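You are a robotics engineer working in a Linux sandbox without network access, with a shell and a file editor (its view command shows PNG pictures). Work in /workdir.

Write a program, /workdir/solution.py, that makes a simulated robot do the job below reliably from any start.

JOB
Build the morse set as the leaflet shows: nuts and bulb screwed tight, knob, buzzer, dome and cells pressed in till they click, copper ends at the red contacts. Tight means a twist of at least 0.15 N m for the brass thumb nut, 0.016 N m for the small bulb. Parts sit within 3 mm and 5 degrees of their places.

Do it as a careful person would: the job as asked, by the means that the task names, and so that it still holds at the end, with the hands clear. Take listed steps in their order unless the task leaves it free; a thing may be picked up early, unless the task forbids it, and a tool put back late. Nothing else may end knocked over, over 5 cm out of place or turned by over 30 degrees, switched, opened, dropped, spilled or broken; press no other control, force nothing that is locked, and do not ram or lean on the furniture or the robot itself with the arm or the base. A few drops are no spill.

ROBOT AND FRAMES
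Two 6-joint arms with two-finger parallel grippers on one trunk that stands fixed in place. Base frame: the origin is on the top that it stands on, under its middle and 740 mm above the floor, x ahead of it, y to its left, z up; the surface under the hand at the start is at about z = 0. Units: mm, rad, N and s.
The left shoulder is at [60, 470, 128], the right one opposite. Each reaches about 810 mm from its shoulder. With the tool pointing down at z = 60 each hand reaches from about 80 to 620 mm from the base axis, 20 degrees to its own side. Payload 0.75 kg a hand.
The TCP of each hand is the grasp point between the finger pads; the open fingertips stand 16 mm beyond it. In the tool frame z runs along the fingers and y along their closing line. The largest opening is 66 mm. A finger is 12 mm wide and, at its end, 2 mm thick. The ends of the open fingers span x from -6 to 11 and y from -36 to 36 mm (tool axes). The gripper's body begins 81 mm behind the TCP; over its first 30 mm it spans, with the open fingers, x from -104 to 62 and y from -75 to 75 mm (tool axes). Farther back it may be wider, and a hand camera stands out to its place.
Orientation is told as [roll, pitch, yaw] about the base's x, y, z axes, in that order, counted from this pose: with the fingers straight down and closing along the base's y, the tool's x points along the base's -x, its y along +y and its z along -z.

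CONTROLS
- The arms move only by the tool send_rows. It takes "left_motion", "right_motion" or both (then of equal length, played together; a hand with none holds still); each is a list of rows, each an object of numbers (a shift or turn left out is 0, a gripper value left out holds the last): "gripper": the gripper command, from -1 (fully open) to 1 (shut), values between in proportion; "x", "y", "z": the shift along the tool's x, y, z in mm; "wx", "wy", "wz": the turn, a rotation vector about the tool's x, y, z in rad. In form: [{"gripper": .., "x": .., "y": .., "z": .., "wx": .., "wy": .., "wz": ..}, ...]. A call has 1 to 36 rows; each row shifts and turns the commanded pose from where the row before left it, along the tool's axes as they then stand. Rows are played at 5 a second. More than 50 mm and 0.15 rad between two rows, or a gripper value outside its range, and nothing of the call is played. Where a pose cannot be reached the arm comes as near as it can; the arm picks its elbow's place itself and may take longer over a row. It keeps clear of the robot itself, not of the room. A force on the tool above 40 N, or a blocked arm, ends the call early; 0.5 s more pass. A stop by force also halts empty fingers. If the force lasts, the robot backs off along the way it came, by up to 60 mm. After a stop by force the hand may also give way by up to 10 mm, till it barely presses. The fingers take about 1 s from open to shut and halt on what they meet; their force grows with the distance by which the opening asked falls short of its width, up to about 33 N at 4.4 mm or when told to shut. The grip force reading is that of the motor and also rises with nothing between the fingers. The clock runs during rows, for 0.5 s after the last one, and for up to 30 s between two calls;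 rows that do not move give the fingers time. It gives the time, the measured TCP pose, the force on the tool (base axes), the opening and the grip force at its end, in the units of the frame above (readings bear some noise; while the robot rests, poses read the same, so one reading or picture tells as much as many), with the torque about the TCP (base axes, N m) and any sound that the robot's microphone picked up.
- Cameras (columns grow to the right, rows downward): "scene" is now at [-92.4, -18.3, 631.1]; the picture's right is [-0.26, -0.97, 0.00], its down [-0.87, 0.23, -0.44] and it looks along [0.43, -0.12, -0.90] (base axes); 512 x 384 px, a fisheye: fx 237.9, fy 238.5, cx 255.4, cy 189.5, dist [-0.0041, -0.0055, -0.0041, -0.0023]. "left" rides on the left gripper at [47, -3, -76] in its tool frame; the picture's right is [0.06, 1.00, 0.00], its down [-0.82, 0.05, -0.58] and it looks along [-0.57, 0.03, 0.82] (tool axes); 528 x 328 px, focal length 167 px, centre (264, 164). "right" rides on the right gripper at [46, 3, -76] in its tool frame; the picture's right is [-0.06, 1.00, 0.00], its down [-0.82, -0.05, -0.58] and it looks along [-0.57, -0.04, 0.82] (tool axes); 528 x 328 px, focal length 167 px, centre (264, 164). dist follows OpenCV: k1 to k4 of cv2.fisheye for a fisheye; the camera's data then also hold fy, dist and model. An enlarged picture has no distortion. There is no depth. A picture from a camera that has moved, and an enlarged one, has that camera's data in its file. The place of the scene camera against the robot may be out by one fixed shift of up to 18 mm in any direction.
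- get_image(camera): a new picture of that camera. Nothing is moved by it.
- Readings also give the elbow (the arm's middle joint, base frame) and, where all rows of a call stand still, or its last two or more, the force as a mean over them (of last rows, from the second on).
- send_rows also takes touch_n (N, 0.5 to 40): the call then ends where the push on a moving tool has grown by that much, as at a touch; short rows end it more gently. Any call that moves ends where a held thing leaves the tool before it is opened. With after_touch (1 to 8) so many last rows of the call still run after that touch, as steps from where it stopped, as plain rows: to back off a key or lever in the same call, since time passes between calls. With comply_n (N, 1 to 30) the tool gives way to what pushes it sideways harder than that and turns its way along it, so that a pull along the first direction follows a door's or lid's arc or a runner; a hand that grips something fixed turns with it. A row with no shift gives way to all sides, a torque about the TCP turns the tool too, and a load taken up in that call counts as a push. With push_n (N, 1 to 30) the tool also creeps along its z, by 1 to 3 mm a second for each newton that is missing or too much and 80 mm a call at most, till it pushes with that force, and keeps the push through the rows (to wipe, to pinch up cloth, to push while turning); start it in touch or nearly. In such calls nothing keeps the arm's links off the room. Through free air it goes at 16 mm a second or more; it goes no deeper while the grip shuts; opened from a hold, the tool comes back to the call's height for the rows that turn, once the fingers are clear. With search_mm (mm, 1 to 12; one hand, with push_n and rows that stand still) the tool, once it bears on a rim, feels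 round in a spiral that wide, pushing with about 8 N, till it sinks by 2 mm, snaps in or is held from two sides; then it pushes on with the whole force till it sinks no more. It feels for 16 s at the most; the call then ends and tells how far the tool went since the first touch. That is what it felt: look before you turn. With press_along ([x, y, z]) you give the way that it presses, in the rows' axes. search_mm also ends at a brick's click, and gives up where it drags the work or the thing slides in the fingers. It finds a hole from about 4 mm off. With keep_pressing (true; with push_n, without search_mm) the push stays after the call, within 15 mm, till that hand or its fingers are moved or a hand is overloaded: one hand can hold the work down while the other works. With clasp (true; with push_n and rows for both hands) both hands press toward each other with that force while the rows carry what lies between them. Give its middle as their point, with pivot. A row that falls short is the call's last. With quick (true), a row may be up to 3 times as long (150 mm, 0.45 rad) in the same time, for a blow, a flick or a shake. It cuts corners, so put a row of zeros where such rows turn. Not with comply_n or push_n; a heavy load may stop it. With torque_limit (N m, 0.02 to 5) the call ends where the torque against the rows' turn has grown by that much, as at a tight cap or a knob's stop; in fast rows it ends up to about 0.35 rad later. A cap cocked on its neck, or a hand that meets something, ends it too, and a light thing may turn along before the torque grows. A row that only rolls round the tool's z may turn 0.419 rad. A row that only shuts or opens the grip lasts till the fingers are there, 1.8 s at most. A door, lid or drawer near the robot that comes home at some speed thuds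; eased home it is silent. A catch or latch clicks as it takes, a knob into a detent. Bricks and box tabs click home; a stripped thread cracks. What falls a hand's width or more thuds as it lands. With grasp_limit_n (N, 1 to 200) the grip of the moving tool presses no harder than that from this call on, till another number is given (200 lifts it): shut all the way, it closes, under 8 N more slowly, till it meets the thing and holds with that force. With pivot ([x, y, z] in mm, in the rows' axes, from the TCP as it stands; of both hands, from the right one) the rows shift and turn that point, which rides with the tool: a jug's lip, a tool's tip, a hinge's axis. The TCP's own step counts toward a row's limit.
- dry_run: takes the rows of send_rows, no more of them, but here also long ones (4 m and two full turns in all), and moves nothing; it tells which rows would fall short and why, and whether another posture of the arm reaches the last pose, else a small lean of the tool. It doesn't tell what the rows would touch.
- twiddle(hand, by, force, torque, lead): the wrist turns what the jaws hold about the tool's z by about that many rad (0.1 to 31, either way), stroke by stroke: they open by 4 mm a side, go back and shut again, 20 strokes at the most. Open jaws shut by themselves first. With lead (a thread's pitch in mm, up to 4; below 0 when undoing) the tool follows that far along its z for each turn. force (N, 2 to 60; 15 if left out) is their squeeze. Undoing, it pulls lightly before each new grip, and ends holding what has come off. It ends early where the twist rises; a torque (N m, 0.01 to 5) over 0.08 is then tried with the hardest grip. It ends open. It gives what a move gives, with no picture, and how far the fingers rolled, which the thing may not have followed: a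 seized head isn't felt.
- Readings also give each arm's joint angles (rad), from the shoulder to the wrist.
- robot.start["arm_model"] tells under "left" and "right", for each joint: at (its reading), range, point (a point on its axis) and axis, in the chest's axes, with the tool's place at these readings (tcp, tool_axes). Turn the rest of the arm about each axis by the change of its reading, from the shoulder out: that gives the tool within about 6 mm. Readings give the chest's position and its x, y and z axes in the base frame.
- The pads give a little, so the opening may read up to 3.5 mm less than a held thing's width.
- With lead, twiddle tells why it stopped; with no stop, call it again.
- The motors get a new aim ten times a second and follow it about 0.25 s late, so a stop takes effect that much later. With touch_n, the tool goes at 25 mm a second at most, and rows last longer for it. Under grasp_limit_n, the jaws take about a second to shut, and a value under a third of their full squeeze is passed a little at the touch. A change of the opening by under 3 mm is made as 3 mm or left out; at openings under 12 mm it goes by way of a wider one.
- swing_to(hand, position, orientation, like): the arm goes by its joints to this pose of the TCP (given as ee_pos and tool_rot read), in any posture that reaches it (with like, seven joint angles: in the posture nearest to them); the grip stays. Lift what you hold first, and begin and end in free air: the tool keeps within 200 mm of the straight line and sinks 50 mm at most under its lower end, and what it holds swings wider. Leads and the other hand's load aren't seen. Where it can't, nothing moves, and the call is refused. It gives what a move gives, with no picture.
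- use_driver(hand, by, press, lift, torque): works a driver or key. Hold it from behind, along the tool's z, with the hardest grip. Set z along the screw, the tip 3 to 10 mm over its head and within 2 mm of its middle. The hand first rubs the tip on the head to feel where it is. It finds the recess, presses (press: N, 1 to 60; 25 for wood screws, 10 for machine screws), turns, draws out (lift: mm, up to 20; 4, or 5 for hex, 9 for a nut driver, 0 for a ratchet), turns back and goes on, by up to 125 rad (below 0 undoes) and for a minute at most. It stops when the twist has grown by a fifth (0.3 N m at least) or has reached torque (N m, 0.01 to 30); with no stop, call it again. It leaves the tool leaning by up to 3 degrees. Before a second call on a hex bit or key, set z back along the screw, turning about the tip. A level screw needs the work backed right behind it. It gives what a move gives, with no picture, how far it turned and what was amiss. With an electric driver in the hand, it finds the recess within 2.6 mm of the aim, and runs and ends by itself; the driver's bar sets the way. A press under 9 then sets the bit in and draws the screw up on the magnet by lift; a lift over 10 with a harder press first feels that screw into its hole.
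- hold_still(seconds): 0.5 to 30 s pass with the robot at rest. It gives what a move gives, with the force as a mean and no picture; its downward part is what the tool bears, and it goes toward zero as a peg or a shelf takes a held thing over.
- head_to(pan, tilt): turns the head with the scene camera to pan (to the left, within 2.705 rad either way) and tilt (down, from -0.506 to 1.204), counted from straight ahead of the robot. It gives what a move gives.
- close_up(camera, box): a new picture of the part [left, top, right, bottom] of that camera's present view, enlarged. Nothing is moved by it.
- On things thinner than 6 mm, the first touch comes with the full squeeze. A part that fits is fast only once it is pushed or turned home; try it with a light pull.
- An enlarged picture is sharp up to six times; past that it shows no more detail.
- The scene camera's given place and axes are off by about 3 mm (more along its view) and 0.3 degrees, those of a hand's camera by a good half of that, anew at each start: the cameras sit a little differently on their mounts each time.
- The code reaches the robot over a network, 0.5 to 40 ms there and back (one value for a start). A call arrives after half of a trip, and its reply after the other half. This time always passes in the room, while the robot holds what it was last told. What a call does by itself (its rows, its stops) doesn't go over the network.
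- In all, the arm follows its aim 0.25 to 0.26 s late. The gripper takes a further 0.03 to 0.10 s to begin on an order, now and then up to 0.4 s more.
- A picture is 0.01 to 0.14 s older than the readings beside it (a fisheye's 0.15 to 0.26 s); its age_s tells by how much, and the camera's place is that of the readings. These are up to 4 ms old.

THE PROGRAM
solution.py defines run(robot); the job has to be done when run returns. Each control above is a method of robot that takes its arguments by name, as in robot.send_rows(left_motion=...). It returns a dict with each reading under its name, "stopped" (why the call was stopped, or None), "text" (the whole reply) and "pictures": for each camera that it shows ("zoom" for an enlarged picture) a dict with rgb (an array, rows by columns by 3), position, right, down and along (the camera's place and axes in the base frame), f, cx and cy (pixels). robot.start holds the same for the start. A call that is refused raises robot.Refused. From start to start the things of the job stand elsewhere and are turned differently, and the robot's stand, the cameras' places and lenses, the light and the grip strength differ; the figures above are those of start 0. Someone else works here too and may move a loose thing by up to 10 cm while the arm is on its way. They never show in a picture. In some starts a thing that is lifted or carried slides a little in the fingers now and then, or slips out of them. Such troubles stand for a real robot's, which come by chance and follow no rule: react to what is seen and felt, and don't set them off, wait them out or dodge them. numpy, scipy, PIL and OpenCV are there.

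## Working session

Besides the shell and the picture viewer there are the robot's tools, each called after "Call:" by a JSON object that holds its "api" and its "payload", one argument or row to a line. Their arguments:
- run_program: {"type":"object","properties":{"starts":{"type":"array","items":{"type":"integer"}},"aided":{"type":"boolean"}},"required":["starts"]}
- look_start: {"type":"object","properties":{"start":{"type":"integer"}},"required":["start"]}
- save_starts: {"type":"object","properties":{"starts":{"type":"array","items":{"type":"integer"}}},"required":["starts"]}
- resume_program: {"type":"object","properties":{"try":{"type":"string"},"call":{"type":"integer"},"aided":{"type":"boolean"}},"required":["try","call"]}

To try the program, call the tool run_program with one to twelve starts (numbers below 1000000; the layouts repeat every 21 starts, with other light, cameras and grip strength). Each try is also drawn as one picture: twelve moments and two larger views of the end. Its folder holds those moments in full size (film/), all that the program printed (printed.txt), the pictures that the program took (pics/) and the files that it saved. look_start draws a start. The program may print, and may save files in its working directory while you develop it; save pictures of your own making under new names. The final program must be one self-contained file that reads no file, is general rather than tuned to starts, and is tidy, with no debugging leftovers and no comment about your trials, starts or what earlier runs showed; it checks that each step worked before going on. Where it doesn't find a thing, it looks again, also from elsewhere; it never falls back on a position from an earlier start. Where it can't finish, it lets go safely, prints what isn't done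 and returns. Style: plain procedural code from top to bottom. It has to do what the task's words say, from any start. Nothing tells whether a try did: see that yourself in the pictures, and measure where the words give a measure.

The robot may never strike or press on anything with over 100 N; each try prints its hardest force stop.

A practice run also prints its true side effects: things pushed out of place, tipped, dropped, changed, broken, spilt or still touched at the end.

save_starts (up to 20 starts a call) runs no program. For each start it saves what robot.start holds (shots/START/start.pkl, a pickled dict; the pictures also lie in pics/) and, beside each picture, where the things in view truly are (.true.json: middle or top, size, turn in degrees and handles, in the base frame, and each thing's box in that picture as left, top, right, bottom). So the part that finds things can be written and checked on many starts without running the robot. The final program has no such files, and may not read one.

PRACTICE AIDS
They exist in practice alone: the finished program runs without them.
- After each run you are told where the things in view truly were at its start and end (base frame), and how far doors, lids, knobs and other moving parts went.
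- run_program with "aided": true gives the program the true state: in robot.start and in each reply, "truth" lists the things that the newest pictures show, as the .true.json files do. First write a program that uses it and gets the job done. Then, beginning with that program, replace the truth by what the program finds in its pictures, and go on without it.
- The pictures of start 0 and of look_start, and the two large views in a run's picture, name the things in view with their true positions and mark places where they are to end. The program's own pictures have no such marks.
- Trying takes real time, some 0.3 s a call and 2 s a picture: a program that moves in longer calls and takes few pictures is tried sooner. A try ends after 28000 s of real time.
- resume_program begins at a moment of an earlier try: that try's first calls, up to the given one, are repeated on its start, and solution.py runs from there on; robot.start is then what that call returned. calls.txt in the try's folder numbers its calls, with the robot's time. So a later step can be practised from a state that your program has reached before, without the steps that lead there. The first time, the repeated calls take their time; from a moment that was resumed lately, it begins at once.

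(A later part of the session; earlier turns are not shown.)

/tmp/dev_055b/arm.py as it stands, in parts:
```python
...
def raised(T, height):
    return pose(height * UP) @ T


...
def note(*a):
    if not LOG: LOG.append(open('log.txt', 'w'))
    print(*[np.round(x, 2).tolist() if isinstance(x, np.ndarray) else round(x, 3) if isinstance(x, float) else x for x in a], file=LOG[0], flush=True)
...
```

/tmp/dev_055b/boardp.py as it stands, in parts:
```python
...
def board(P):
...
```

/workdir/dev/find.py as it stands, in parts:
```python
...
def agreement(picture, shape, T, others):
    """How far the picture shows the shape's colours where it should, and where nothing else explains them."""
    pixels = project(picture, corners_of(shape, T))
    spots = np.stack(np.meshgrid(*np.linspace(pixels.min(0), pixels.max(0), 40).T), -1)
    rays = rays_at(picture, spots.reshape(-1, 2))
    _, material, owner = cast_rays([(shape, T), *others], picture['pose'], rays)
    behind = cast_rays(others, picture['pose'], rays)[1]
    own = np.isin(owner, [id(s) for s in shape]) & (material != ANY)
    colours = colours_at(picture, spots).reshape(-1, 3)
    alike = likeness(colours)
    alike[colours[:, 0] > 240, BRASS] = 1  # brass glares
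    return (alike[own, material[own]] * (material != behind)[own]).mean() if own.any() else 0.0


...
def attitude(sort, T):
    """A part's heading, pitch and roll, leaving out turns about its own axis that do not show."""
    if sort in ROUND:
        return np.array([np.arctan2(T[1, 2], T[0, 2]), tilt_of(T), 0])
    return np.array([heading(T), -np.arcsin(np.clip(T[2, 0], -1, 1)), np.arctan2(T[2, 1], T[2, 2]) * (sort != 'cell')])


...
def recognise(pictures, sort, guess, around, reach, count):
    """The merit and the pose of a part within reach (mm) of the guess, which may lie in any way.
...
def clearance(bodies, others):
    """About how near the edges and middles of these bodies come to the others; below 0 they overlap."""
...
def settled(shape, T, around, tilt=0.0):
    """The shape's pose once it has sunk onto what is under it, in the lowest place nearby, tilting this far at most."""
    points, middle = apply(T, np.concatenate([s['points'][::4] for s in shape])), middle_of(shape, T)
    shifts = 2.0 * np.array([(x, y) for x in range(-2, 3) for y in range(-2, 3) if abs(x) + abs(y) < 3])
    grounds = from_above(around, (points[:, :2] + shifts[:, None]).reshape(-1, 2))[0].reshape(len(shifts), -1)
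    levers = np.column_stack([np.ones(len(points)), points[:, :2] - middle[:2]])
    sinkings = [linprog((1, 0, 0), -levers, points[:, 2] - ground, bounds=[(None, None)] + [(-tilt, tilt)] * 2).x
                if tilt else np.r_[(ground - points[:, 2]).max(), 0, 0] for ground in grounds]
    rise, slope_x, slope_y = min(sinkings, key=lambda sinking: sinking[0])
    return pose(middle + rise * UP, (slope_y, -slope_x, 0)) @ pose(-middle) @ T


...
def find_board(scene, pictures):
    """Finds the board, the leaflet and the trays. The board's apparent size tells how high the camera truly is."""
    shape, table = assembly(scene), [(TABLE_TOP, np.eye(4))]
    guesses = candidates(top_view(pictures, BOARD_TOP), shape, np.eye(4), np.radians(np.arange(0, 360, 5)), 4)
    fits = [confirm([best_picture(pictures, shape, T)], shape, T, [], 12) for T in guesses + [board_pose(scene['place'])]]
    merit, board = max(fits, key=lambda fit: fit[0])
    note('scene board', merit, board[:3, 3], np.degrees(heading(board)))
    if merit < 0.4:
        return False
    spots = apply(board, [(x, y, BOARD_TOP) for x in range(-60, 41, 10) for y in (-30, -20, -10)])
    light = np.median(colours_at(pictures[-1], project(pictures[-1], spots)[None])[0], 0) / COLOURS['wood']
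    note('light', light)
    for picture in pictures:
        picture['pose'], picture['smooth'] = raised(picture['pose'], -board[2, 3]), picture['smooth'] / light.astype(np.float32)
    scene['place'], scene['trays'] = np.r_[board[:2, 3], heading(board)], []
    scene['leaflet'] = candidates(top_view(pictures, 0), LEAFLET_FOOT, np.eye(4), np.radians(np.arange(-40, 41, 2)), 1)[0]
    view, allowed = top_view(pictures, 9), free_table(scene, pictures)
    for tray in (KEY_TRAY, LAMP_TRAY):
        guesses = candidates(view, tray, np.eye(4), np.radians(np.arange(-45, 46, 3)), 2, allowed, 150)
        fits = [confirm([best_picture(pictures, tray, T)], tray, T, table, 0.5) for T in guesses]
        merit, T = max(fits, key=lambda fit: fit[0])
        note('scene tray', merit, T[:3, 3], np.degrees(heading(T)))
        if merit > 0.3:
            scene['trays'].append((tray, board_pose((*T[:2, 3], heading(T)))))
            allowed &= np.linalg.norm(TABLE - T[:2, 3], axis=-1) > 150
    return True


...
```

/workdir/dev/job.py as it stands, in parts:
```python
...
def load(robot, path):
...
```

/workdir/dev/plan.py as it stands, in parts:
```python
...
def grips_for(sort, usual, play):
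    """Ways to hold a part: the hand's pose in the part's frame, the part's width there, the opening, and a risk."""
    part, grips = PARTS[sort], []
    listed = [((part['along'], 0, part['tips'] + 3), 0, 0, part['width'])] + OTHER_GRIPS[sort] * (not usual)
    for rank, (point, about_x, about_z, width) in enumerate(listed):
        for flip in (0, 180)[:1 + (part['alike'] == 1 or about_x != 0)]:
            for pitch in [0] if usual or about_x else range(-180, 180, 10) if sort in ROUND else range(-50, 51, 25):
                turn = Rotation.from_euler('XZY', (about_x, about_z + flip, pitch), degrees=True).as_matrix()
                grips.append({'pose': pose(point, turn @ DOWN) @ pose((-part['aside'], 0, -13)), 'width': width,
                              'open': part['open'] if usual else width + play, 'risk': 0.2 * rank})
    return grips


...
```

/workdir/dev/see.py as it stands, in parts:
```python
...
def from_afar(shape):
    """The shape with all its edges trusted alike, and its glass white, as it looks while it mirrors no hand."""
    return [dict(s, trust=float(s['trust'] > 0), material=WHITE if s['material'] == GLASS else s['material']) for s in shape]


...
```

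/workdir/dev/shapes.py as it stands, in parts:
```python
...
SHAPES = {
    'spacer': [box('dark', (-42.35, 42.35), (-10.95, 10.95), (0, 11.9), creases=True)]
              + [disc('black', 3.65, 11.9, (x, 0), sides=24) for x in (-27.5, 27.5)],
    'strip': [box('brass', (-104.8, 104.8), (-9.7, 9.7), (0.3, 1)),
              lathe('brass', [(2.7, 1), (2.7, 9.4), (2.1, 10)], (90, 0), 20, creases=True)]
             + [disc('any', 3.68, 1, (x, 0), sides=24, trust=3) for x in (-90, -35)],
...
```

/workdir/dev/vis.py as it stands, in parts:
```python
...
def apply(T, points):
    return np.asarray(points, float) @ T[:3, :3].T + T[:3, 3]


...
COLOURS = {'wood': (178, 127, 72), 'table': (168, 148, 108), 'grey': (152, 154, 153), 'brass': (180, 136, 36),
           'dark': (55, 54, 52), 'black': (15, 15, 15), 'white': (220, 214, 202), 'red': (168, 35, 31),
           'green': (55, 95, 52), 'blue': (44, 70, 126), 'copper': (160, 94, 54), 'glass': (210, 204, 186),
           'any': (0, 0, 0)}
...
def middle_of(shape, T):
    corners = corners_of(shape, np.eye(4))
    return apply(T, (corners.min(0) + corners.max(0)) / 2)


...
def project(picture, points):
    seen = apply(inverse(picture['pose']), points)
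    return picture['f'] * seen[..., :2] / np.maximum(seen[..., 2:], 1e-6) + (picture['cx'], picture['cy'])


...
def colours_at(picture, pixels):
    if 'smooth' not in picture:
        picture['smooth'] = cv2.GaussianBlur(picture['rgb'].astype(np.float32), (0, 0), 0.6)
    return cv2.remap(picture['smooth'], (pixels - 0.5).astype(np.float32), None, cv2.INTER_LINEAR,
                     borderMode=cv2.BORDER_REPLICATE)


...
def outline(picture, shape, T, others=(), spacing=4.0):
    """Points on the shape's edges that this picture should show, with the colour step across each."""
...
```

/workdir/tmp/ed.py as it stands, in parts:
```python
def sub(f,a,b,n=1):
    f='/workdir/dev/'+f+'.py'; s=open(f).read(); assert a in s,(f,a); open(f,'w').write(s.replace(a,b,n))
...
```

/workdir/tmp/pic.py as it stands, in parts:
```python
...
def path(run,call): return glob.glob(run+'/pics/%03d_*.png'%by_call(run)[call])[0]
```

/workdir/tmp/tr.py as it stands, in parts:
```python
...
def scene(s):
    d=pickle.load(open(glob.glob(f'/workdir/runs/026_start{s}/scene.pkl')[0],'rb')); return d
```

```bash
cd /workdir; sed -n 736,1000p runs/060_start15/log.txt | grep  "^scene nut\|INSPECT\|PLAN\|TROUBLE\|^nut\|snap.*\(nut\|insp\)\|TRUTH nut 2 .9[345]" | cut -c1-170; sed -n 915,935p runs/060_start15/log.txt | cut -c1-150
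```

```text
TROUBLE nut 2 no nut is in sight call 538
TRUTH nut 2 [93.0, 2.0, 42.0] yaw 111.0 tilt 34
scene nut 0.323 [184.23, -136.88, 44.4] [-147.22, 118.14, 0.0]
INSPECT nut 0.477 [196.68, -132.54, 22.01] [-1.78, 152.58, 0.0] 2
      snap 119 inspect
      snap 120 inspect
PLAN nut 2 right relay 62 False 2 yaw [178.22, 30.64] tilt [52.58, 37.42] grip [0.0, 0.0, 9.5] 24.1
nut 0.179 [9.98, 0.14, 9.37, 4.12, 2.68, -5.02] sd [1.62, 0.16, 0.26, 0.81, 0.89, 3.79]
      snap 121 nut
TROUBLE nut 2 the nut is not where it was call 598
TRUTH nut 2 [93.0, 2.0, 42.0] yaw 111.0 tilt 34
scene nut 0.341 [96.22, -137.07, 42.66] [2.02, 90.0, 0.0]
INSPECT nut 0.466 [101.19, -134.08, 23.83] [3.14, 94.79, 0.0] 2
      snap 125 inspect
      snap 126 inspect
PLAN nut 2 right relay 0 False 6 yaw [-176.86, 30.55] tilt [54.79, 40.0] grip [0.0, 0.0, 9.5] 24.1
nut 0.192 [1.85, -10.94, 19.93, -2.4, 0.04, 0.17] sd [1.11, 0.75, 0.95, 2.79, 1.79, 2.01]
      snap 127 nut
TROUBLE nut 2 the nut is not where it was call 659
TRUTH nut 2 [93.0, 2.0, 42.0] yaw 111.0 tilt 34
scene nut 0.306 [97.12, -137.34, 42.66] [5.23, 89.99, 0.0]
INSPECT nut 0.503 [101.96, -134.04, 22.05] [3.14, 93.6, 0.0] 2
      snap 131 inspect
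      snap 132 inspect
PLAN nut 2 right relay 0 False 6 yaw [-176.86, 30.62] tilt [53.6, 40.0] grip [0.0, 0.0, 9.5] 24.1
nut 0.156 [0.81, -8.34, 18.79, 1.49, -0.27, -0.09] sd [1.28, 0.93, 1.12, 2.82, 1.63, 2.01]
      snap 133 nut
TROUBLE nut 2 the nut is not where it was call 720
TRUTH nut 2 [93.0, 2.0, 42.0] yaw 111.0 tilt 34
scene nut 0.33 [96.2, -137.39, 43.11] [7.37, 90.0, 0.0]
INSPECT nut 0.516 [102.08, -133.87, 22.16] [2.55, 94.28, 0.0] 2
      snap 137 inspect
      snap 138 inspect
PLAN nut 2 right relay 0 False 6 yaw [2.55, 0.59] tilt [44.28, 50.0] grip [0.0, 0.0, 9.5] 24.1
nut 0.615 [-0.6, 1.75, 6.67, -0.32, 0.97, -0.02] sd [1.98, 0.25, 0.1, 0.74, 0.54, 2.01]
      snap 139 nut
nut 0.7 [-0.79, 0.97, 0.76, -0.18, 6.09, -0.01] sd [2.0, 0.25, 0.05, 0.46, 0.34, 2.0]
      snap 140 nut
TROUBLE nut 2 the nut is not in the fingers call 786
TRUTH nut 2 [93.0, 2.0, 42.0] yaw 111.0 tilt 34
scene nut 0.361 [96.21, -137.12, 42.66] [-5.5, 90.01, 0.0]
INSPECT nut 0.533 [101.94, -134.11, 22.37] [2.91, 94.9, 0.0] 2
      snap 144 inspect
      snap 145 inspect
PLAN nut 2 right relay 0 False 6 yaw [2.91, 0.55] tilt [44.9, 50.0] grip [0.0, 0.0, 9.5] 24.1
nut 0.604 [-0.65, 0.87, 6.7, -1.2, 0.55, -0.08] sd [2.0, 0.25, 0.1, 0.93, 0.57, 2.01]
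      snap 146 nut
nut 0.644 [-0.74, 1.16, 1.01, 0.99, 5.52, 0.01] sd [1.99, 0.28, 0.07, 0.55, 0.4, 2.0]
      snap 147 nut
TROUBLE nut 2 the nut is not in the fingers call 855
   #767 r swing_to 0  t 1790.3 [80.02, -220.01, 190.5] w 65.9 F [1.0, 3.5, 3.0]
   #769 r send_rows 13  t 1793.5 [97.02, -137.66, 112.92] w 65.9 F [0.6, 4.2, 0.8]
   #772 r swing_to 0  t 1794.4 [96.91, -137.66, 112.92] w 65.9 F [0.3, -1.6, -2.0]
   #774 r send_rows 13  t 1797.6 [130.85, -133.11, 104.55] w 65.9 F [-1.1, -3.1, -2.2]
INSPECT nut 0.516 [102.08, -133.87, 22.16] [2.55, 94.28, 0.0] 2
      snap 137 inspect
      snap 138 inspect
PLAN nut 2 right relay 0 False 6 yaw [2.55, 0.59] tilt [44.28, 50.0] grip [0.0, 0.0, 9.5] 24.1
   #778 r swing_to 0  t 1803.8 [131.15, -132.86, 105.09] w 65.9 F [-0.4, -0.5, -1.0]
   #780 r send_rows 22  t 1808.8 [110.39, -133.92, 106.08] w 65.9 F [1.4, 2.6, -1.2]
nut 0.615 [-0.6, 1.75, 6.67, -0.32, 0.97, -0.02] sd [1.98, 0.25, 0.1, 0.74, 0.54, 2.01]
      snap 139 nut
   #782 r send_rows 13  t 1812.1 [116.82, -132.69, 73.16] w 34.9 F [-0.7, -1.7, -0.9]
nut 0.7 [-0.79, 0.97, 0.76, -0.18, 6.09, -0.01] sd [2.0, 0.25, 0.05, 0.46, 0.34, 2.0]
      snap 140 nut
   #784 r send_rows 22  t 1817.2 [118.49, -130.15, 49.99] w 34.9 F [0.2, 1.4, -1.5]
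  error [0.77, 0.56, 0.48]
  error [0.77, 0.56, 0.48]
   #785 r send_rows 2  t 1818.2 [118.59, -130.02, 49.9] w 34.9 F [1.7, 1.9, -2.3]
   #786 r send_rows 3 {'grasp_limit_n': 200} t 1819.9 [118.59, -130.03, 50.0] w 0.0 F [1.5, 2.2, -1.0]
TROUBLE nut 2 the nut is not in the fingers call 786
```

```bash
cd /workdir; cat tmp/s1.py tmp/ed.py tmp/res2.sh; ls runs/060_*/inspect*.pkl | wc -l; cat dev/arm.py
```

```text
# all inspect pickles of one sort: recognise, draw
import sys,glob,pickle,os,time; sys.path[:0]=['/workdir/dev','/workdir/tmp']; os.chdir('/workdir/tmp')
from job import *
from multiprocessing import Pool
def one(f):
    P,sort,guess,around=pickle.load(open(f,'rb')); shape=SHAPES[sort]; P=P if isinstance(P,list) else [P]
    m,T=recognise(P,sort,guess,around,14,8)
    pass
    ims=[]
    for p in (P*2)[:2]:
        im=p['rgb'].copy()
        for q in outline(p,shape,T,around)['pixels']:
            x,y=q.astype(int); im[y,x]=(0,255,0)
        cv2.putText(im,'%s %.2f'%(f[14:],m),(2,14),0,.5,(255,255,0),1); ims.append(cv2.resize(im,(396,246))[...,::-1])
    print(f[14:],sort,round(m,2),middle_of(shape,T).round(1),np.degrees(attitude(sort,T)).round(),len(P))
    return np.hstack(ims)
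fs=[f for f in sorted(glob.glob('/workdir/runs/%s/inspect*.pkl'%sys.argv[1])) if pickle.load(open(f,'rb'))[1] in sys.argv[2].split(',')]
ims=Pool(2).map(one,fs)
while len(ims)%2: ims.append(0*ims[0])
cv2.imwrite('a.png',np.vstack([np.hstack(ims[i:i+2]) for i in range(0,len(ims),2)]))
def sub(f,a,b,n=1):
    f='/workdir/dev/'+f+'.py'; s=open(f).read(); assert a in s,(f,a); open(f,'w').write(s.replace(a,b,n))
def fn(f,name,new):
    """replace a whole top-level function (new may be '' or hold several)"""
    import re
    f='/workdir/dev/'+f+'.py'; s=open(f).read()
    m=re.search(r'^def %s\(.*?(?=^\S|\Z)'%name,s,flags=re.M|re.S); assert m,name
    open(f,'w').write((s[:m.start()]+(new.strip('\n')+'\n\n\n' if new else '')+s[m.end():]).rstrip('\n')+'\n')
#!/bin/bash
# res2.sh RUN DUMP STOPSTEP: dev build that resumes from a dump and ends before STOPSTEP
d=$(ls -d /workdir/runs/$1*|head -1)
python /workdir/dev/build.py dev >/dev/null
cat >> /workdir/solution.py <<EOT
plain_dump = dump
def dump(arms, tag):
    if tag == '$3': raise StopIteration
    plain_dump(arms, tag)
def run(robot):
    arms = load(robot,'$d/$2.pkl')
    for a in arms: a['errand'] = a['held'] = None; take_reading(a, robot.get_state()) if 0 else None
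    try:
        survey(arms, kind([n for n in SEATS if n not in arms[0]['scene']['fitted']][0])); build(arms)
    except StopIteration: finish(arms)
EOT
123
from shapes import *

# ---------------------------------------------------------------- the arms

HANDS = ('left', 'right')
JOINTS = [0, 1, 3, 4, 5, 6]
DOWN = np.diag([-1.0, 1.0, -1.0])
UP = np.array([0, 0, 1.0])
# How far each joint's command must run ahead of the joint while it turns backward, and forward (rad),
# and what the arm's weight adds to that as the shoulder leans out.
LEAD = np.array([[-2.3, -22.6, -15.1, -3.3, -3.8, -2.4], [2.3, -2.2, 0.1, 2.5, 2.7, 2.4]]) / 1000
SAG = np.array([[0, -21.4, 0, 0, 0, 0], [0, -8.7, 0, 0, 0, 0]]) / 1000
STIFFNESS = np.array([300, 300, 280, 30, 30, 8.2])  # N m for each radian that a command runs ahead

# How unsure things are at first: the joints' offsets, the step to the fingers, and the board's place.
DOUBT = np.r_[0.015, 0.012, 0.012, 0.04, 0.025, 0.02, [0.6] * 3, [0.004] * 3, 2, 2, 0.01]


class Trouble(Exception):
    """A step went wrong in a way that the step itself cannot mend."""


def read_pose(reading, hand):
    turn = Rotation.from_euler('xyz', reading[hand + '_tool_rot']).as_matrix()
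    return pose(reading[hand + '_ee_pos'], turn @ DOWN)


def raised(T, height):
    return pose(height * UP) @ T


def tilt_of(T, upright=UP):
    """How far the pose's z leans from this direction."""
    return np.arccos(np.clip(T[:3, 2] @ upright, -1, 1))


def forward(arm, joints):
    """The tool's pose at these joint angles, and its step (in its own axes) for each radian of each joint."""
    T, axes, points = np.eye(4), [], []
    turns = Rotation.from_rotvec(arm['axes'] * (joints - arm['at'])[:, None]).as_matrix()
    for axis, point, turn in zip(arm['axes'], arm['points'], turns):
        axes.append(T[:3, :3] @ axis)
        points.append(apply(T, point))
        T = T @ pose(point - turn @ point, turn)
    T = T @ arm['tool']
    return T, np.column_stack([np.cross(axes, T[:3, 3] - np.array(points)) @ T[:3, :3], axes @ T[:3, :3]]).T


def solve_joints(arm, target, joints):
    for _ in range(40):
        T, J = forward(arm, joints)
        step = np.linalg.solve(J, gap(T, target))
        joints = joints + step / max(1, np.abs(step).max() / 0.3)
        if np.abs(step).max() < 1e-5:
            break
    return joints


def new_arm(robot, hand, scene):
    """The arm's model. Its errors are six joint offsets and a small step from the tool to the fingers."""
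    start = robot.start
    model = start['arm_model'][hand]
    chest = pose(start['chest position'], np.transpose(start['chest axes']))
    arm = {'robot': robot, 'hand': hand, 'scene': scene,
           'at': np.take(model['at'], JOINTS), 'range': np.take(model['range'], JOINTS, 0),
           'points': apply(chest, np.take(model['point'], JOINTS, 0)),
           'axes': unit(np.take(model['axis'], JOINTS, 0) @ chest[:3, :3].T),
           'tool': chest @ pose(model['tcp'], Rotation.from_matrix(np.transpose(model['tool_axes'])).as_matrix()),
           'errors': np.zeros(12), 'doubt': np.diag(DOUBT ** 2), 'calibrated': False,
           'held': None, 'errand': None, 'clicked': False}
    arm['spin'] = np.sign(arm['axes'][5] @ arm['tool'][:3, 2]) * np.eye(6)[5]  # the joints' step for a clockwise radian
    arm['lens'] = start['pictures'][hand]
    arm['read mount'] = arm['mount'] = inverse(arm['tool']) @ camera_pose(arm['lens'])
    take_reading(arm, start)
    after_stop(arm)
    return arm


def take_reading(arm, reading):
    hand = arm['hand']
    arm['joints'] = solve_joints(arm, read_pose(reading, hand), np.take(reading[hand + '_joint angles'], JOINTS))
    arm['width'], arm['force'] = reading[hand + '_width'], np.array(reading[hand + '_wrist_force'])
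    arm['reading'] = reading


def hand_pose(arm, joints=None, errors=None):
    """Where the fingers truly are."""
    joints = arm['joints'] if joints is None else joints
    errors = arm['errors'] if errors is None else errors
    return nudged(forward(arm, joints + errors[:6])[0], errors[6:12])


def joints_for(arm, target, near=None):
    """The joint readings that put the fingers at the target, with the elbow up."""
    if near is None:
        bearings = [np.arctan2(*(T[:3, 3] - arm['points'][0])[1::-1]) for T in (arm['tool'], target)]
        near = np.array([arm['at'][0] + arm['axes'][0, 2] * (bearings[1] - bearings[0]), 0.3, 1.4, 0, 1.4, 0])
        T, J = forward(arm, near)
        near[5] = gap(T, target)[5] * J[5, 5]
    joints = solve_joints(arm, target @ inverse(nudged(np.eye(4), arm['errors'][6:])), near) - arm['errors'][:6]
    joints[5] = (joints[5] + np.pi) % (2 * np.pi) - np.pi
    return joints


def within_reach(arm, target, joints, margin=0.0):
    """Whether these joint angles are allowed and do put the fingers at the target."""
    return (np.abs(gap(hand_pose(arm, joints), target)).max() < 0.05 and joints[2] > 0.1 + 4 * margin
            and (joints > arm['range'][:, 0] + margin).all() and (joints < arm['range'][:, 1] - margin).all())


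def aim_for(joints, side=0):
    """The command that keeps the joints here; side is 1 for a joint that turns forward, -1 backward, 0 at rest."""
    low, high = LEAD + SAG * np.sin(joints[1])
    return joints + (high + low + side * (high - low)) / 2


def command(arm, control, **arguments):
    reading = getattr(arm['robot'], control)(**arguments)
    take_reading(arm, reading)
    heard = reading['text'].partition('heard:')[2].partition('\n')[0]
    arm['clicked'] |= 'snap' in heard or 'click' in heard
    trace(arm, control, arguments, reading)
    return reading


def settle_aim(arm):
    """Makes the commanded pose known, and such that the arm rests without pushing; False if that is refused."""
    aim = aim_for(arm['joints'])
    T = forward(arm, aim)[0]
    position, turn = T[:3, 3].round(1), Rotation.from_matrix(T[:3, :3] @ DOWN).as_euler('xyz').round(3)
    try:
        command(arm, 'swing_to', hand=arm['hand'], position=position.tolist(), orientation=turn.tolist(),
                like=np.insert(aim, 2, 0).tolist())
    except arm['robot'].Refused as refusal:
        note('REFUSED', refusal)
        return False
    arm['aim'], arm['sent'] = aim, pose(position, Rotation.from_euler('xyz', turn).as_matrix() @ DOWN)
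    return True


def after_stop(arm):
    if not settle_aim(arm):
        arm['aim'], arm['sent'] = arm['joints'], forward(arm, arm['joints'])[0]


def as_row(step):
    return dict(zip(('x', 'y', 'z', 'wx', 'wy', 'wz'), np.asarray(step).tolist()))


def jaws(opening):
    return {'gripper': float(np.clip(1 - opening / 33, -1, 1))}


def send(arm, rows, **options):
    """Plays the rows. Only a stop on torque is expected; it makes the answer False."""
    for first in range(0, len(rows), 36):
        reading = command(arm, 'send_rows', **{arm['hand'] + '_motion': rows[first:first + 36]}, **options)
        if reading['stopped'] or 'out of reach' in reading['text']:
            after_stop(arm)
            if 'torque' in str(reading['stopped']) and 'torque_limit' in options:
                return False
            raise Trouble(reading['stopped'] or 'the arm could not get there')
    return True


def play(arm, aims, opening=None):
    """Sends the commanded joint angles through these values, one row for each."""
    rows, sent = [], arm['sent']
    for joints in aims:
        target = forward(arm, joints)[0]
        way = gap(sent, target)
        for left in range(int(max(np.linalg.norm(way[:3]) / 45, np.linalg.norm(way[3:]) / 0.14)) + 1, 0, -1):
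            way = gap(sent, target) / left
            way = np.r_[way[:3].round(1), way[3:].round(3)]
            rows.append(as_row(way))
            sent = nudged(sent, way)
    if opening is not None:
        rows[0].update(jaws(opening))
    arm['aim'], arm['sent'] = aims[-1], sent
    send(arm, rows)


def joint_path(arm, start, target, stride):
    """Joint angles along a straight line to the target, stride mm apart but closer at both ends."""
    goal = joints_for(arm, target)
    if not within_reach(arm, target, goal):
        raise Trouble('that is out of reach')
    origin = hand_pose(arm, start)[:3, 3]
    length = max(np.linalg.norm(target[:3, 3] - origin), 250 * np.abs(goal - start)[3:].max())
    count = int(length / stride) + 1
    speeds = np.minimum(1, (np.minimum(np.arange(count + 6), np.arange(count + 6)[::-1]) + 1) ** 1.5 * 2.5 / stride)
    if stride <= 2.5:
        speeds = np.ones(count)
    path = []
    for part in np.cumsum(speeds) / speeds.sum():
        between = start + part * (goal - start)
        T = hand_pose(arm, between)
        T[:3, 3] = origin + part * (target[:3, 3] - origin)
        path.append(joints_for(arm, T, between))
    return path


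def follow(arm, path, opening=None):
    """Takes the joints along the path, each commanded as far ahead as its friction needs."""
    path, aims = np.array([arm['joints'], *path]), []
    side = np.clip((arm['aim'] - aim_for(path[0])) / (aim_for(path[0], 1) - aim_for(path[0])), -1, 1)
    for joints, step in zip(path, [*np.diff(path, axis=0), np.zeros(6)]):
        side = np.clip(side + step / 0.0012, -1, 1)
        aims.append(aim_for(joints, side))
    play(arm, aims + [aims[-1], aim_for(path[-1])], opening)
    print(HANDS.index(arm['hand']), 1, len(path), int(arm['held'] is not None), *path[-1], *np.clip(path[-1] - path[max(0, len(path) - 5)], -0.005, 0.005), *side, *(aims[-1] - path[-1]), *(aim_for(path[-1]) - path[-1]), *(arm['joints'] - path[-1]), file=open('leads.txt', 'a'))  # DEV


def path_through(arm, start, legs):
    """Joint angles along straight legs, each a pose of the fingers and the length of a row."""
    path = [start]
    for target, stride in legs:
        path += joint_path(arm, path[-1], target, stride)
    return path[1:]


def move(arm, *legs, opening=None):
    follow(arm, path_through(arm, arm['joints'], legs), opening)


def miss(arm, target):
    """How far the hand is beside the target, and how far above it."""
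    error = hand_pose(arm)[:3, 3] - target[:3, 3]
    note('  error', error)
    return np.hypot(*error[:2]), error[2]


def home_in(arm, target, across, upright, tries=3):
    """Corrects the hand's place until it is so near the target (mm), or the tries are used up."""
    for _ in range(tries):
        beside, above = miss(arm, target)
        if beside < across and abs(above) < upright:
            break
        move(arm, (target, 1.5))


def press(arm, target, force):
    """Presses straight down at the target with about this force, without tilting the hand."""
    joints = joints_for(arm, target, arm['joints'])
    T, J = forward(arm, joints)
    torques = J[:3].T @ (T[:3, :3].T @ UP) * -force / 1000
    side = np.clip(3 * torques / np.abs(torques).max(), -1, 1)
    aim = aim_for(joints, side) + torques / STIFFNESS
    play(arm, [arm['aim'] + (aim - arm['aim']) * part for part in (0.25, 0.5, 0.75, 1, 1)])


def relax(arm):
    play(arm, [aim_for(arm['joints'])] * 2)


def set_fingers(arm, opening, **options):
    send(arm, [jaws(opening), {'x': 0}, {'x': 0}], **options)


def roll(arm, angle, rate, opening=None, about=None, **options):
    """Sets the fingers, then rolls the hand clockwise, about its own axis or a point; False if it stopped on torque."""
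    count = int(abs(angle) / rate) + 1
    step, pivot = round(angle / count, 3), np.zeros(3)
    if about is not None:
        pivot[:2] = apply(inverse(hand_pose(arm)), about)[:2].round(1)
        options['pivot'] = pivot.tolist()
    arm['sent'] = arm['sent'] @ pose(pivot, (0, 0, step * count)) @ pose(-pivot)
    arm['aim'] = solve_joints(arm, arm['sent'], arm['aim'] + arm['spin'] * angle)
    fingers = [] if opening is None else [jaws(opening)]
    return send(arm, fingers + [{'wz': step}] * count, **options)


def twist(arm):
    """The clockwise torque of the last joint's motor (N m)."""
    return STIFFNESS[5] * arm['spin'] @ (arm['aim'] - arm['joints'])


def pointing_down(position, yaw=0.0, pitch=0.0):
    """A hand's pose, turned by yaw about the vertical and then by pitch about its closing line."""
    return pose(position, Rotation.from_euler('ZY', (yaw, pitch)).as_matrix() @ DOWN)


# DEV
LOG = []
def note(*a):
    if not LOG: LOG.append(open('log.txt', 'w'))
    print(*[np.round(x, 2).tolist() if isinstance(x, np.ndarray) else round(x, 3) if isinstance(x, float) else x for x in a], file=LOG[0], flush=True)
CALLS = [0]
def trace(arm, control, arguments, reading):
    CALLS[0] += 1
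    keys = [l for l in reading['text'].split('\n') if not l.startswith(('time', 'left_', 'right_', 'chest', 'head', 'left joints', 'right joints'))]
    n = len(arguments.get(arm['hand'] + '_motion', []))
    note('   #%d' % CALLS[0], arm['hand'][0], control, n, {k: v for k, v in arguments.items() if 'motion' not in k and k not in ('hand', 'like', 'position', 'orientation')} or '', 't', reading['time'], hand_pose(arm)[:3, 3], 'w', arm['width'], 'F', arm['force'], *keys)
# END
```

```bash
cd /workdir; cp -r dev /tmp/dev_060
cd tmp; cat > e1.py <<'E'
from ed import *
sub('find', """    light = np.median(colours_at(pictures[-1], project(pictures[-1], spots)[None])[0], 0) / COLOURS['wood']
    note('light', light)
    for picture in pictures:
        picture['pose'], picture['smooth'] = raised(picture['pose'], -board[2, 3]), picture['smooth'] / light.astype(np.float32)
""", """    wood = np.median(colours_at(pictures[-1], project(pictures[-1], spots)[None])[0], 0)
    light = scene.setdefault('light', (wood / COLOURS['wood']).astype(np.float32))  # taken once, while the board is bare
    for picture in pictures:
        picture['pose'], picture['smooth'] = raised(picture['pose'], -board[2, 3]), picture['smooth'] / light
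""")
sub('find', """    points, middle = apply(T, np.concatenate([s['points'][::4] for s in shape])), middle_of(shape, T)
""", """    widths = (1, 0.5, 0) if tilt else (1,)
    points = apply(T, np.concatenate([s['points'][::4] * (1, width, 1) for s in shape for width in widths]))
    middle = middle_of(shape, T)
""")
sub('find', """    return (alike[own, material[own]] * (material != behind)[own]).mean() if own.any() else 0.0
""", """    telling = own & (material != behind)
    return alike[telling, material[telling]].sum() / max(telling.sum(), 0.6 * own.sum(), 1)
""")
sub('plan', "'risk': 0.2 * rank", "'risk': 0.35 * rank")
E
python e1.py; cat > s2.py <<'E'
# all inspect pickles: merit, clearance
import sys,glob,pickle,os,time; sys.path[:0]=['/workdir/dev','/workdir/tmp']; os.chdir('/workdir/tmp')
from job import *
from multiprocessing import Pool
def one(f):
    P,sort,guess,around=pickle.load(open(f,'rb')); shape=SHAPES[sort]; P=P if isinstance(P,list) else [P]
    m,T=recognise(P,sort,guess,around,14,8)
    log=open(os.path.dirname(f)+'/log.txt').read().split('\n'); n=int(f.split('inspect')[1][:-4])
    k=max(i for i,l in enumerate(log) if l.startswith('   #') and int(l.split()[0][1:])<=n)
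    old=next((l for l in log[k:] if l.startswith('INSPECT')),'')
    print(f[18:-4],sort,round(m,2),middle_of(shape,T).round(),np.degrees(attitude(sort,T)).round(),'clr %.1f'%clearance([(shape,T)],around),'| old',' '.join(old.split()[2:3]+old.split()[6:9]),flush=True)
fs=[f for f in sorted(glob.glob('/workdir/runs/%s/inspect*.pkl'%sys.argv[1]))]
Pool(2).map(one,fs,1)
E
OMP_NUM_THREADS=1 timeout 570 python s2.py '060_*' > s2.out; wc -l s2.out; awk '{m=$3; for(i=1;i<=NF;i++) if($i=="clr") c=$(i+1); if (m<0.6 || c<-2) print}' s2.out
```

```text
123 s2.out
start1/inspect1062 nut 0.31 [127.  39.  44.] [123.  27.   0.] clr 1.0 | old 0.188 [123.17, 27.13, 0.0]
start1/inspect1132 nut 0.16 [130.  82.  40.] [123.  22.   0.] clr -3.8 | old 0.096 [122.6, 21.58, 0.0]
start1/inspect1425 bulb 0.46 [  98. -302.   21.] [-17.  17.   0.] clr -0.7 | old 0.462 [-16.95, 16.95, 0.0]
start1/inspect308 strip 0.31 [205. 221.  10.] [169.   2.  -0.] clr -2.0 | old 0.473 [-10.3, 1.03, -0.97]
start1/inspect345 strip 0.57 [157. 230.   9.] [-11.  -0.  -0.] clr -1.2 | old 0.575 [-10.99, -0.02, -0.0]
start1/inspect629 nut 0.51 [106. 193.  13.] [71.  0.  0.] clr 1.7 | old 0.509 [70.99, 0.01, 0.0]
start1/inspect772 nut 0.33 [127.  37.  42.] [100.  41.   0.] clr 0.8 | old 0.195 [100.32, 40.95, 0.0]
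start1/inspect842 nut 0.18 [129.  83.  40.] [106.  13.   0.] clr -3.5 | old 0.108 [106.14, 13.21, 0.0]
start1/inspect89 spacer 0.55 [178. 127.   5.] [-2. -0.  0.] clr -1.1 | old 0.552 [-2.34, -0.06, 0.04]
start1/inspect902 nut 0.35 [126.  38.  42.] [97. 32.  0.] clr 1.1 | old 0.212 [97.38, 31.99, 0.0]
start1/inspect922 nut 0.37 [127.  38.  42.] [100.  37.   0.] clr 0.6 | old 0.222 [100.34, 36.97, 0.0]
start1/inspect992 nut 0.31 [127.  39.  43.] [116.  25.   0.] clr 1.2 | old 0.186 [116.16, 24.97, 0.0]
start11/inspect248 strip 0.46 [302. 451.  14.] [15. -2. 20.] clr 3.0 | old 0.461 [15.29, -1.91, 19.9]
start11/inspect157 strip 0.57 [159. 262.  21.] [ 0. -0.  0.] clr -0.0 | old 0.556 [0.25, -0.07, 11.4]
start11/inspect269 strip 0.45 [302. 451.  14.] [15. -2. 20.] clr 2.8 | old 0.445 [15.33, -1.97, 20.02]
start11/inspect290 strip 0.45 [302. 451.  15.] [15. -2. 20.] clr 3.6 | old 0.455 [15.32, -1.98, 20.16]
start11/inspect311 strip 0.33 [300. 452.   9.] [15. -0. -0.] clr 3.8 | old 0.329 [14.97, -0.05, -0.0]
start11/inspect336 strip 0.31 [241. 434.  13.] [17. -4. 20.] clr -2.3 | old 0.312 [16.52, -3.86, 19.79]
start11/inspect372 strip 0.47 [302. 451.  15.] [15. -2. 20.] clr 4.1 | old 0.466 [15.26, -1.78, 20.06]
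start11/inspect393 strip 0.33 [301. 452.   9.] [15. -0. -0.] clr 4.5 | old 0.332 [14.92, -0.07, -0.0]
start11/inspect444 strip 0.47 [302. 451.  15.] [15. -2. 20.] clr 4.1 | old 0.471 [15.25, -1.78, 20.07]
start11/inspect465 strip 0.34 [300. 452.   9.] [15. -0.  0.] clr 3.8 | old 0.336 [14.95, -0.04, 0.0]
start11/inspect516 strip 0.49 [301. 450.  14.] [15. -2. 20.] clr 2.6 | old 0.49 [15.28, -1.91, 19.74]
start15/inspect103 spacer 0.05 [ 348. -103.   19.] [-45.  37. -31.] clr -13.8 | old 0.047 [-44.9, 36.53, -31.5]
start15/inspect592 nut 0.48 [ 197. -133.   22.] [ -2. 153.   0.] clr -8.0 | old 0.477 [-1.78, 152.58, 0.0]
start15/inspect653 nut 0.56 [ 101. -134.   24.] [ 3. 95.  0.] clr -6.9 | old 0.466 [3.14, 94.79, 0.0]
start15/inspect714 nut 0.44 [ 104. -134.   27.] [-176.  109.    0.] clr -4.6 | old 0.503 [3.14, 93.6, 0.0]
start15/inspect775 nut 0.47 [  99. -133.   41.] [ 4. 68.  0.] clr -0.5 | old 0.516 [2.55, 94.28, 0.0]
start15/inspect843 nut 0.56 [ 102. -134.   22.] [ 3. 95.  0.] clr -8.4 | old 0.533 [2.91, 94.9, 0.0]
start5/inspect972 bulb 0.51 [ 214. -126.   46.] [-71.   0.   0.] clr 0.9 | old 0.422 [-70.65, 0.03, 0.0]
start9/inspect1361 cell 0.3 [182.  21.  36.] [178.  -0.   0.] clr 0.9 | old 0.302 [177.6, -0.0, 0.0]
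start9/inspect1452 cell 0.49 [186.  18.  32.] [174.   0.   0.] clr -0.8 | old 0.493 [174.25, 0.0, 0.0]
```

```bash
cd /workdir/tmp; cat > s3.py <<'E'
# chosen inspect pickles: recognise, draw
import sys,glob,pickle,os,time; sys.path[:0]=['/workdir/dev','/workdir/tmp']; os.chdir('/workdir/tmp')
from job import *
from multiprocessing import Pool
def one(f):
    P,sort,guess,around=pickle.load(open('/workdir/runs/'+f+'.pkl','rb')); shape=SHAPES[sort]
    m,T=recognise(P,sort,guess,around,14,8)
    ims=[]
    for p in (P*2)[:2]:
        im=p['rgb'].copy()
        for q in outline(p,shape,T,around)['pixels']:
            x,y=q.astype(int); im[y,x]=(0,255,0)
        cv2.putText(im,'%s %.2f'%(f,m),(2,14),0,.5,(255,255,0),1); ims.append(cv2.resize(im,(396,246))[...,::-1])
    print(f,sort,round(m,2),middle_of(shape,T).round(1),np.degrees(attitude(sort,T)).round(),'guess',middle_of(shape,guess).round(),'agree',[round(agreement(p,from_afar(shape),T,around),2) for p in P])
    return np.hstack(ims)
ims=Pool(2).map(one,sys.argv[1:])
while len(ims)%2: ims.append(0*ims[0])
cv2.imwrite('a.png',np.vstack([np.hstack(ims[i:i+2]) for i in range(0,len(ims),2)]))
E
OMP_NUM_THREADS=1 python s3.py 060_start1/inspect{308,772,902,1062} 060_start9/inspect{1361,1452} 060_start15/inspect775 060_start5/inspect972; grep "TRUTH strip\|INSPECT strip" ../runs/060_start1/log.txt;  grep "TRUTH cell\|INSPECT cell\|TROUBLE cell" ../runs/060_start9/log.txt
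```

```text
060_start1/inspect308 strip 0.31 [205.  221.2  10.2] [169.   2.  -0.] guess [156. 230.   9.] agree [np.float64(0.61), np.float64(0.56)]
060_start9/inspect1361 cell 0.3 [181.7  21.3  36. ] [178.  -0.   0.] guess [187.  20.  50.] agree [np.float64(0.76), np.float64(0.69)]
060_start15/inspect775 nut 0.47 [  99.  -132.8   40.7] [ 4. 68.  0.] guess [  96. -137.   43.] agree [np.float64(0.96), np.float64(0.83)]
060_start1/inspect772 nut 0.33 [126.9  37.1  42.3] [100.  41.   0.] guess [131.  37.  40.] agree [np.float64(0.35), np.float64(0.37)]
060_start1/inspect902 nut 0.35 [126.3  38.2  42.3] [97. 32.  0.] guess [130.  37.  41.] agree [np.float64(0.36), np.float64(0.4)]
060_start1/inspect1062 nut 0.31 [127.3  39.2  43.6] [123.  27.   0.] guess [134.  39.  43.] agree [np.float64(0.37), np.float64(0.37)]
060_start9/inspect1452 cell 0.49 [185.6  17.7  32.3] [174.   0.   0.] guess [187.  18.  50.] agree [np.float64(0.78), np.float64(0.74)]
060_start5/inspect972 bulb 0.51 [ 213.9 -125.8   46.2] [-71.   0.   0.] guess [ 217. -122.   37.] agree [np.float64(0.74), np.float64(0.48)]
TRUTH strip [158.0, 226.0, 9.0] yaw -11.0 tilt 0
INSPECT strip 0.473 [158.81, 230.52, 7.25] [-10.3, 1.03, -0.97] 2
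TRUTH strip [158.0, 226.0, 9.0] yaw -11.0 tilt 0
INSPECT strip 0.575 [157.3, 230.41, 9.4] [-10.99, -0.02, -0.0] 2
TRUTH strip [175.0, 221.0, 9.0] yaw -10.0 tilt 0
INSPECT strip 0.614 [170.74, 226.34, 8.16] [-9.93, 0.02, 0.0] 2
INSPECT strip 0.769 [165.24, 269.8, 19.47] [-0.1, 0.02, 0.03] 2
TROUBLE cell 1 forced drop call 1330
TRUTH cell 1 [200.0, 17.0, 32.0] yaw -95.0 tilt 28
TRUTH cell 1 [222.0, -322.0, 17.0] yaw 95.0 tilt 0
INSPECT cell 0.302 [181.73, 21.27, 35.99] [177.6, -0.0, 0.0] 2
INSPECT cell 0.844 [220.07, -319.3, 17.17] [-174.97, -0.08, 0.0] 2
TROUBLE cell 2 forced drop call 1431
TRUTH cell 2 [200.0, 14.0, 31.0] yaw -96.0 tilt 34
TRUTH cell 2 [194.0, 43.0, 34.0] yaw -96.0 tilt 0
INSPECT cell 0.493 [185.57, 17.69, 32.34] [174.25, 0.0, 0.0] 2
TROUBLE cell 2 the fingers do not get down around the cell call 1465
TRUTH cell 2 [201.0, 13.0, 32.0] yaw -97.0 tilt 37
TRUTH cell 2 [194.0, 43.0, 34.0] yaw -96.0 tilt 0
INSPECT cell 0.822 [200.49, 15.87, 32.97] [-5.14, 0.1, 0.0] 2
INSPECT cell 0.895 [127.51, -49.22, 31.0] [-95.61, 0.11, 0.0] 2
TROUBLE cell 2 no hand can take the cell where it lies call 1520
TRUTH cell 2 [127.0, -51.0, 31.0] yaw 174.0 tilt 77
TRUTH cell 2 [194.0, 43.0, 34.0] yaw -96.0 tilt 0
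INSPECT cell 0.867 [127.16, -49.16, 31.64] [-95.57, 0.02, -0.0] 2
INSPECT cell 0.82 [132.8, -50.25, 31.91] [83.94, -0.04, 0.0] 2
```

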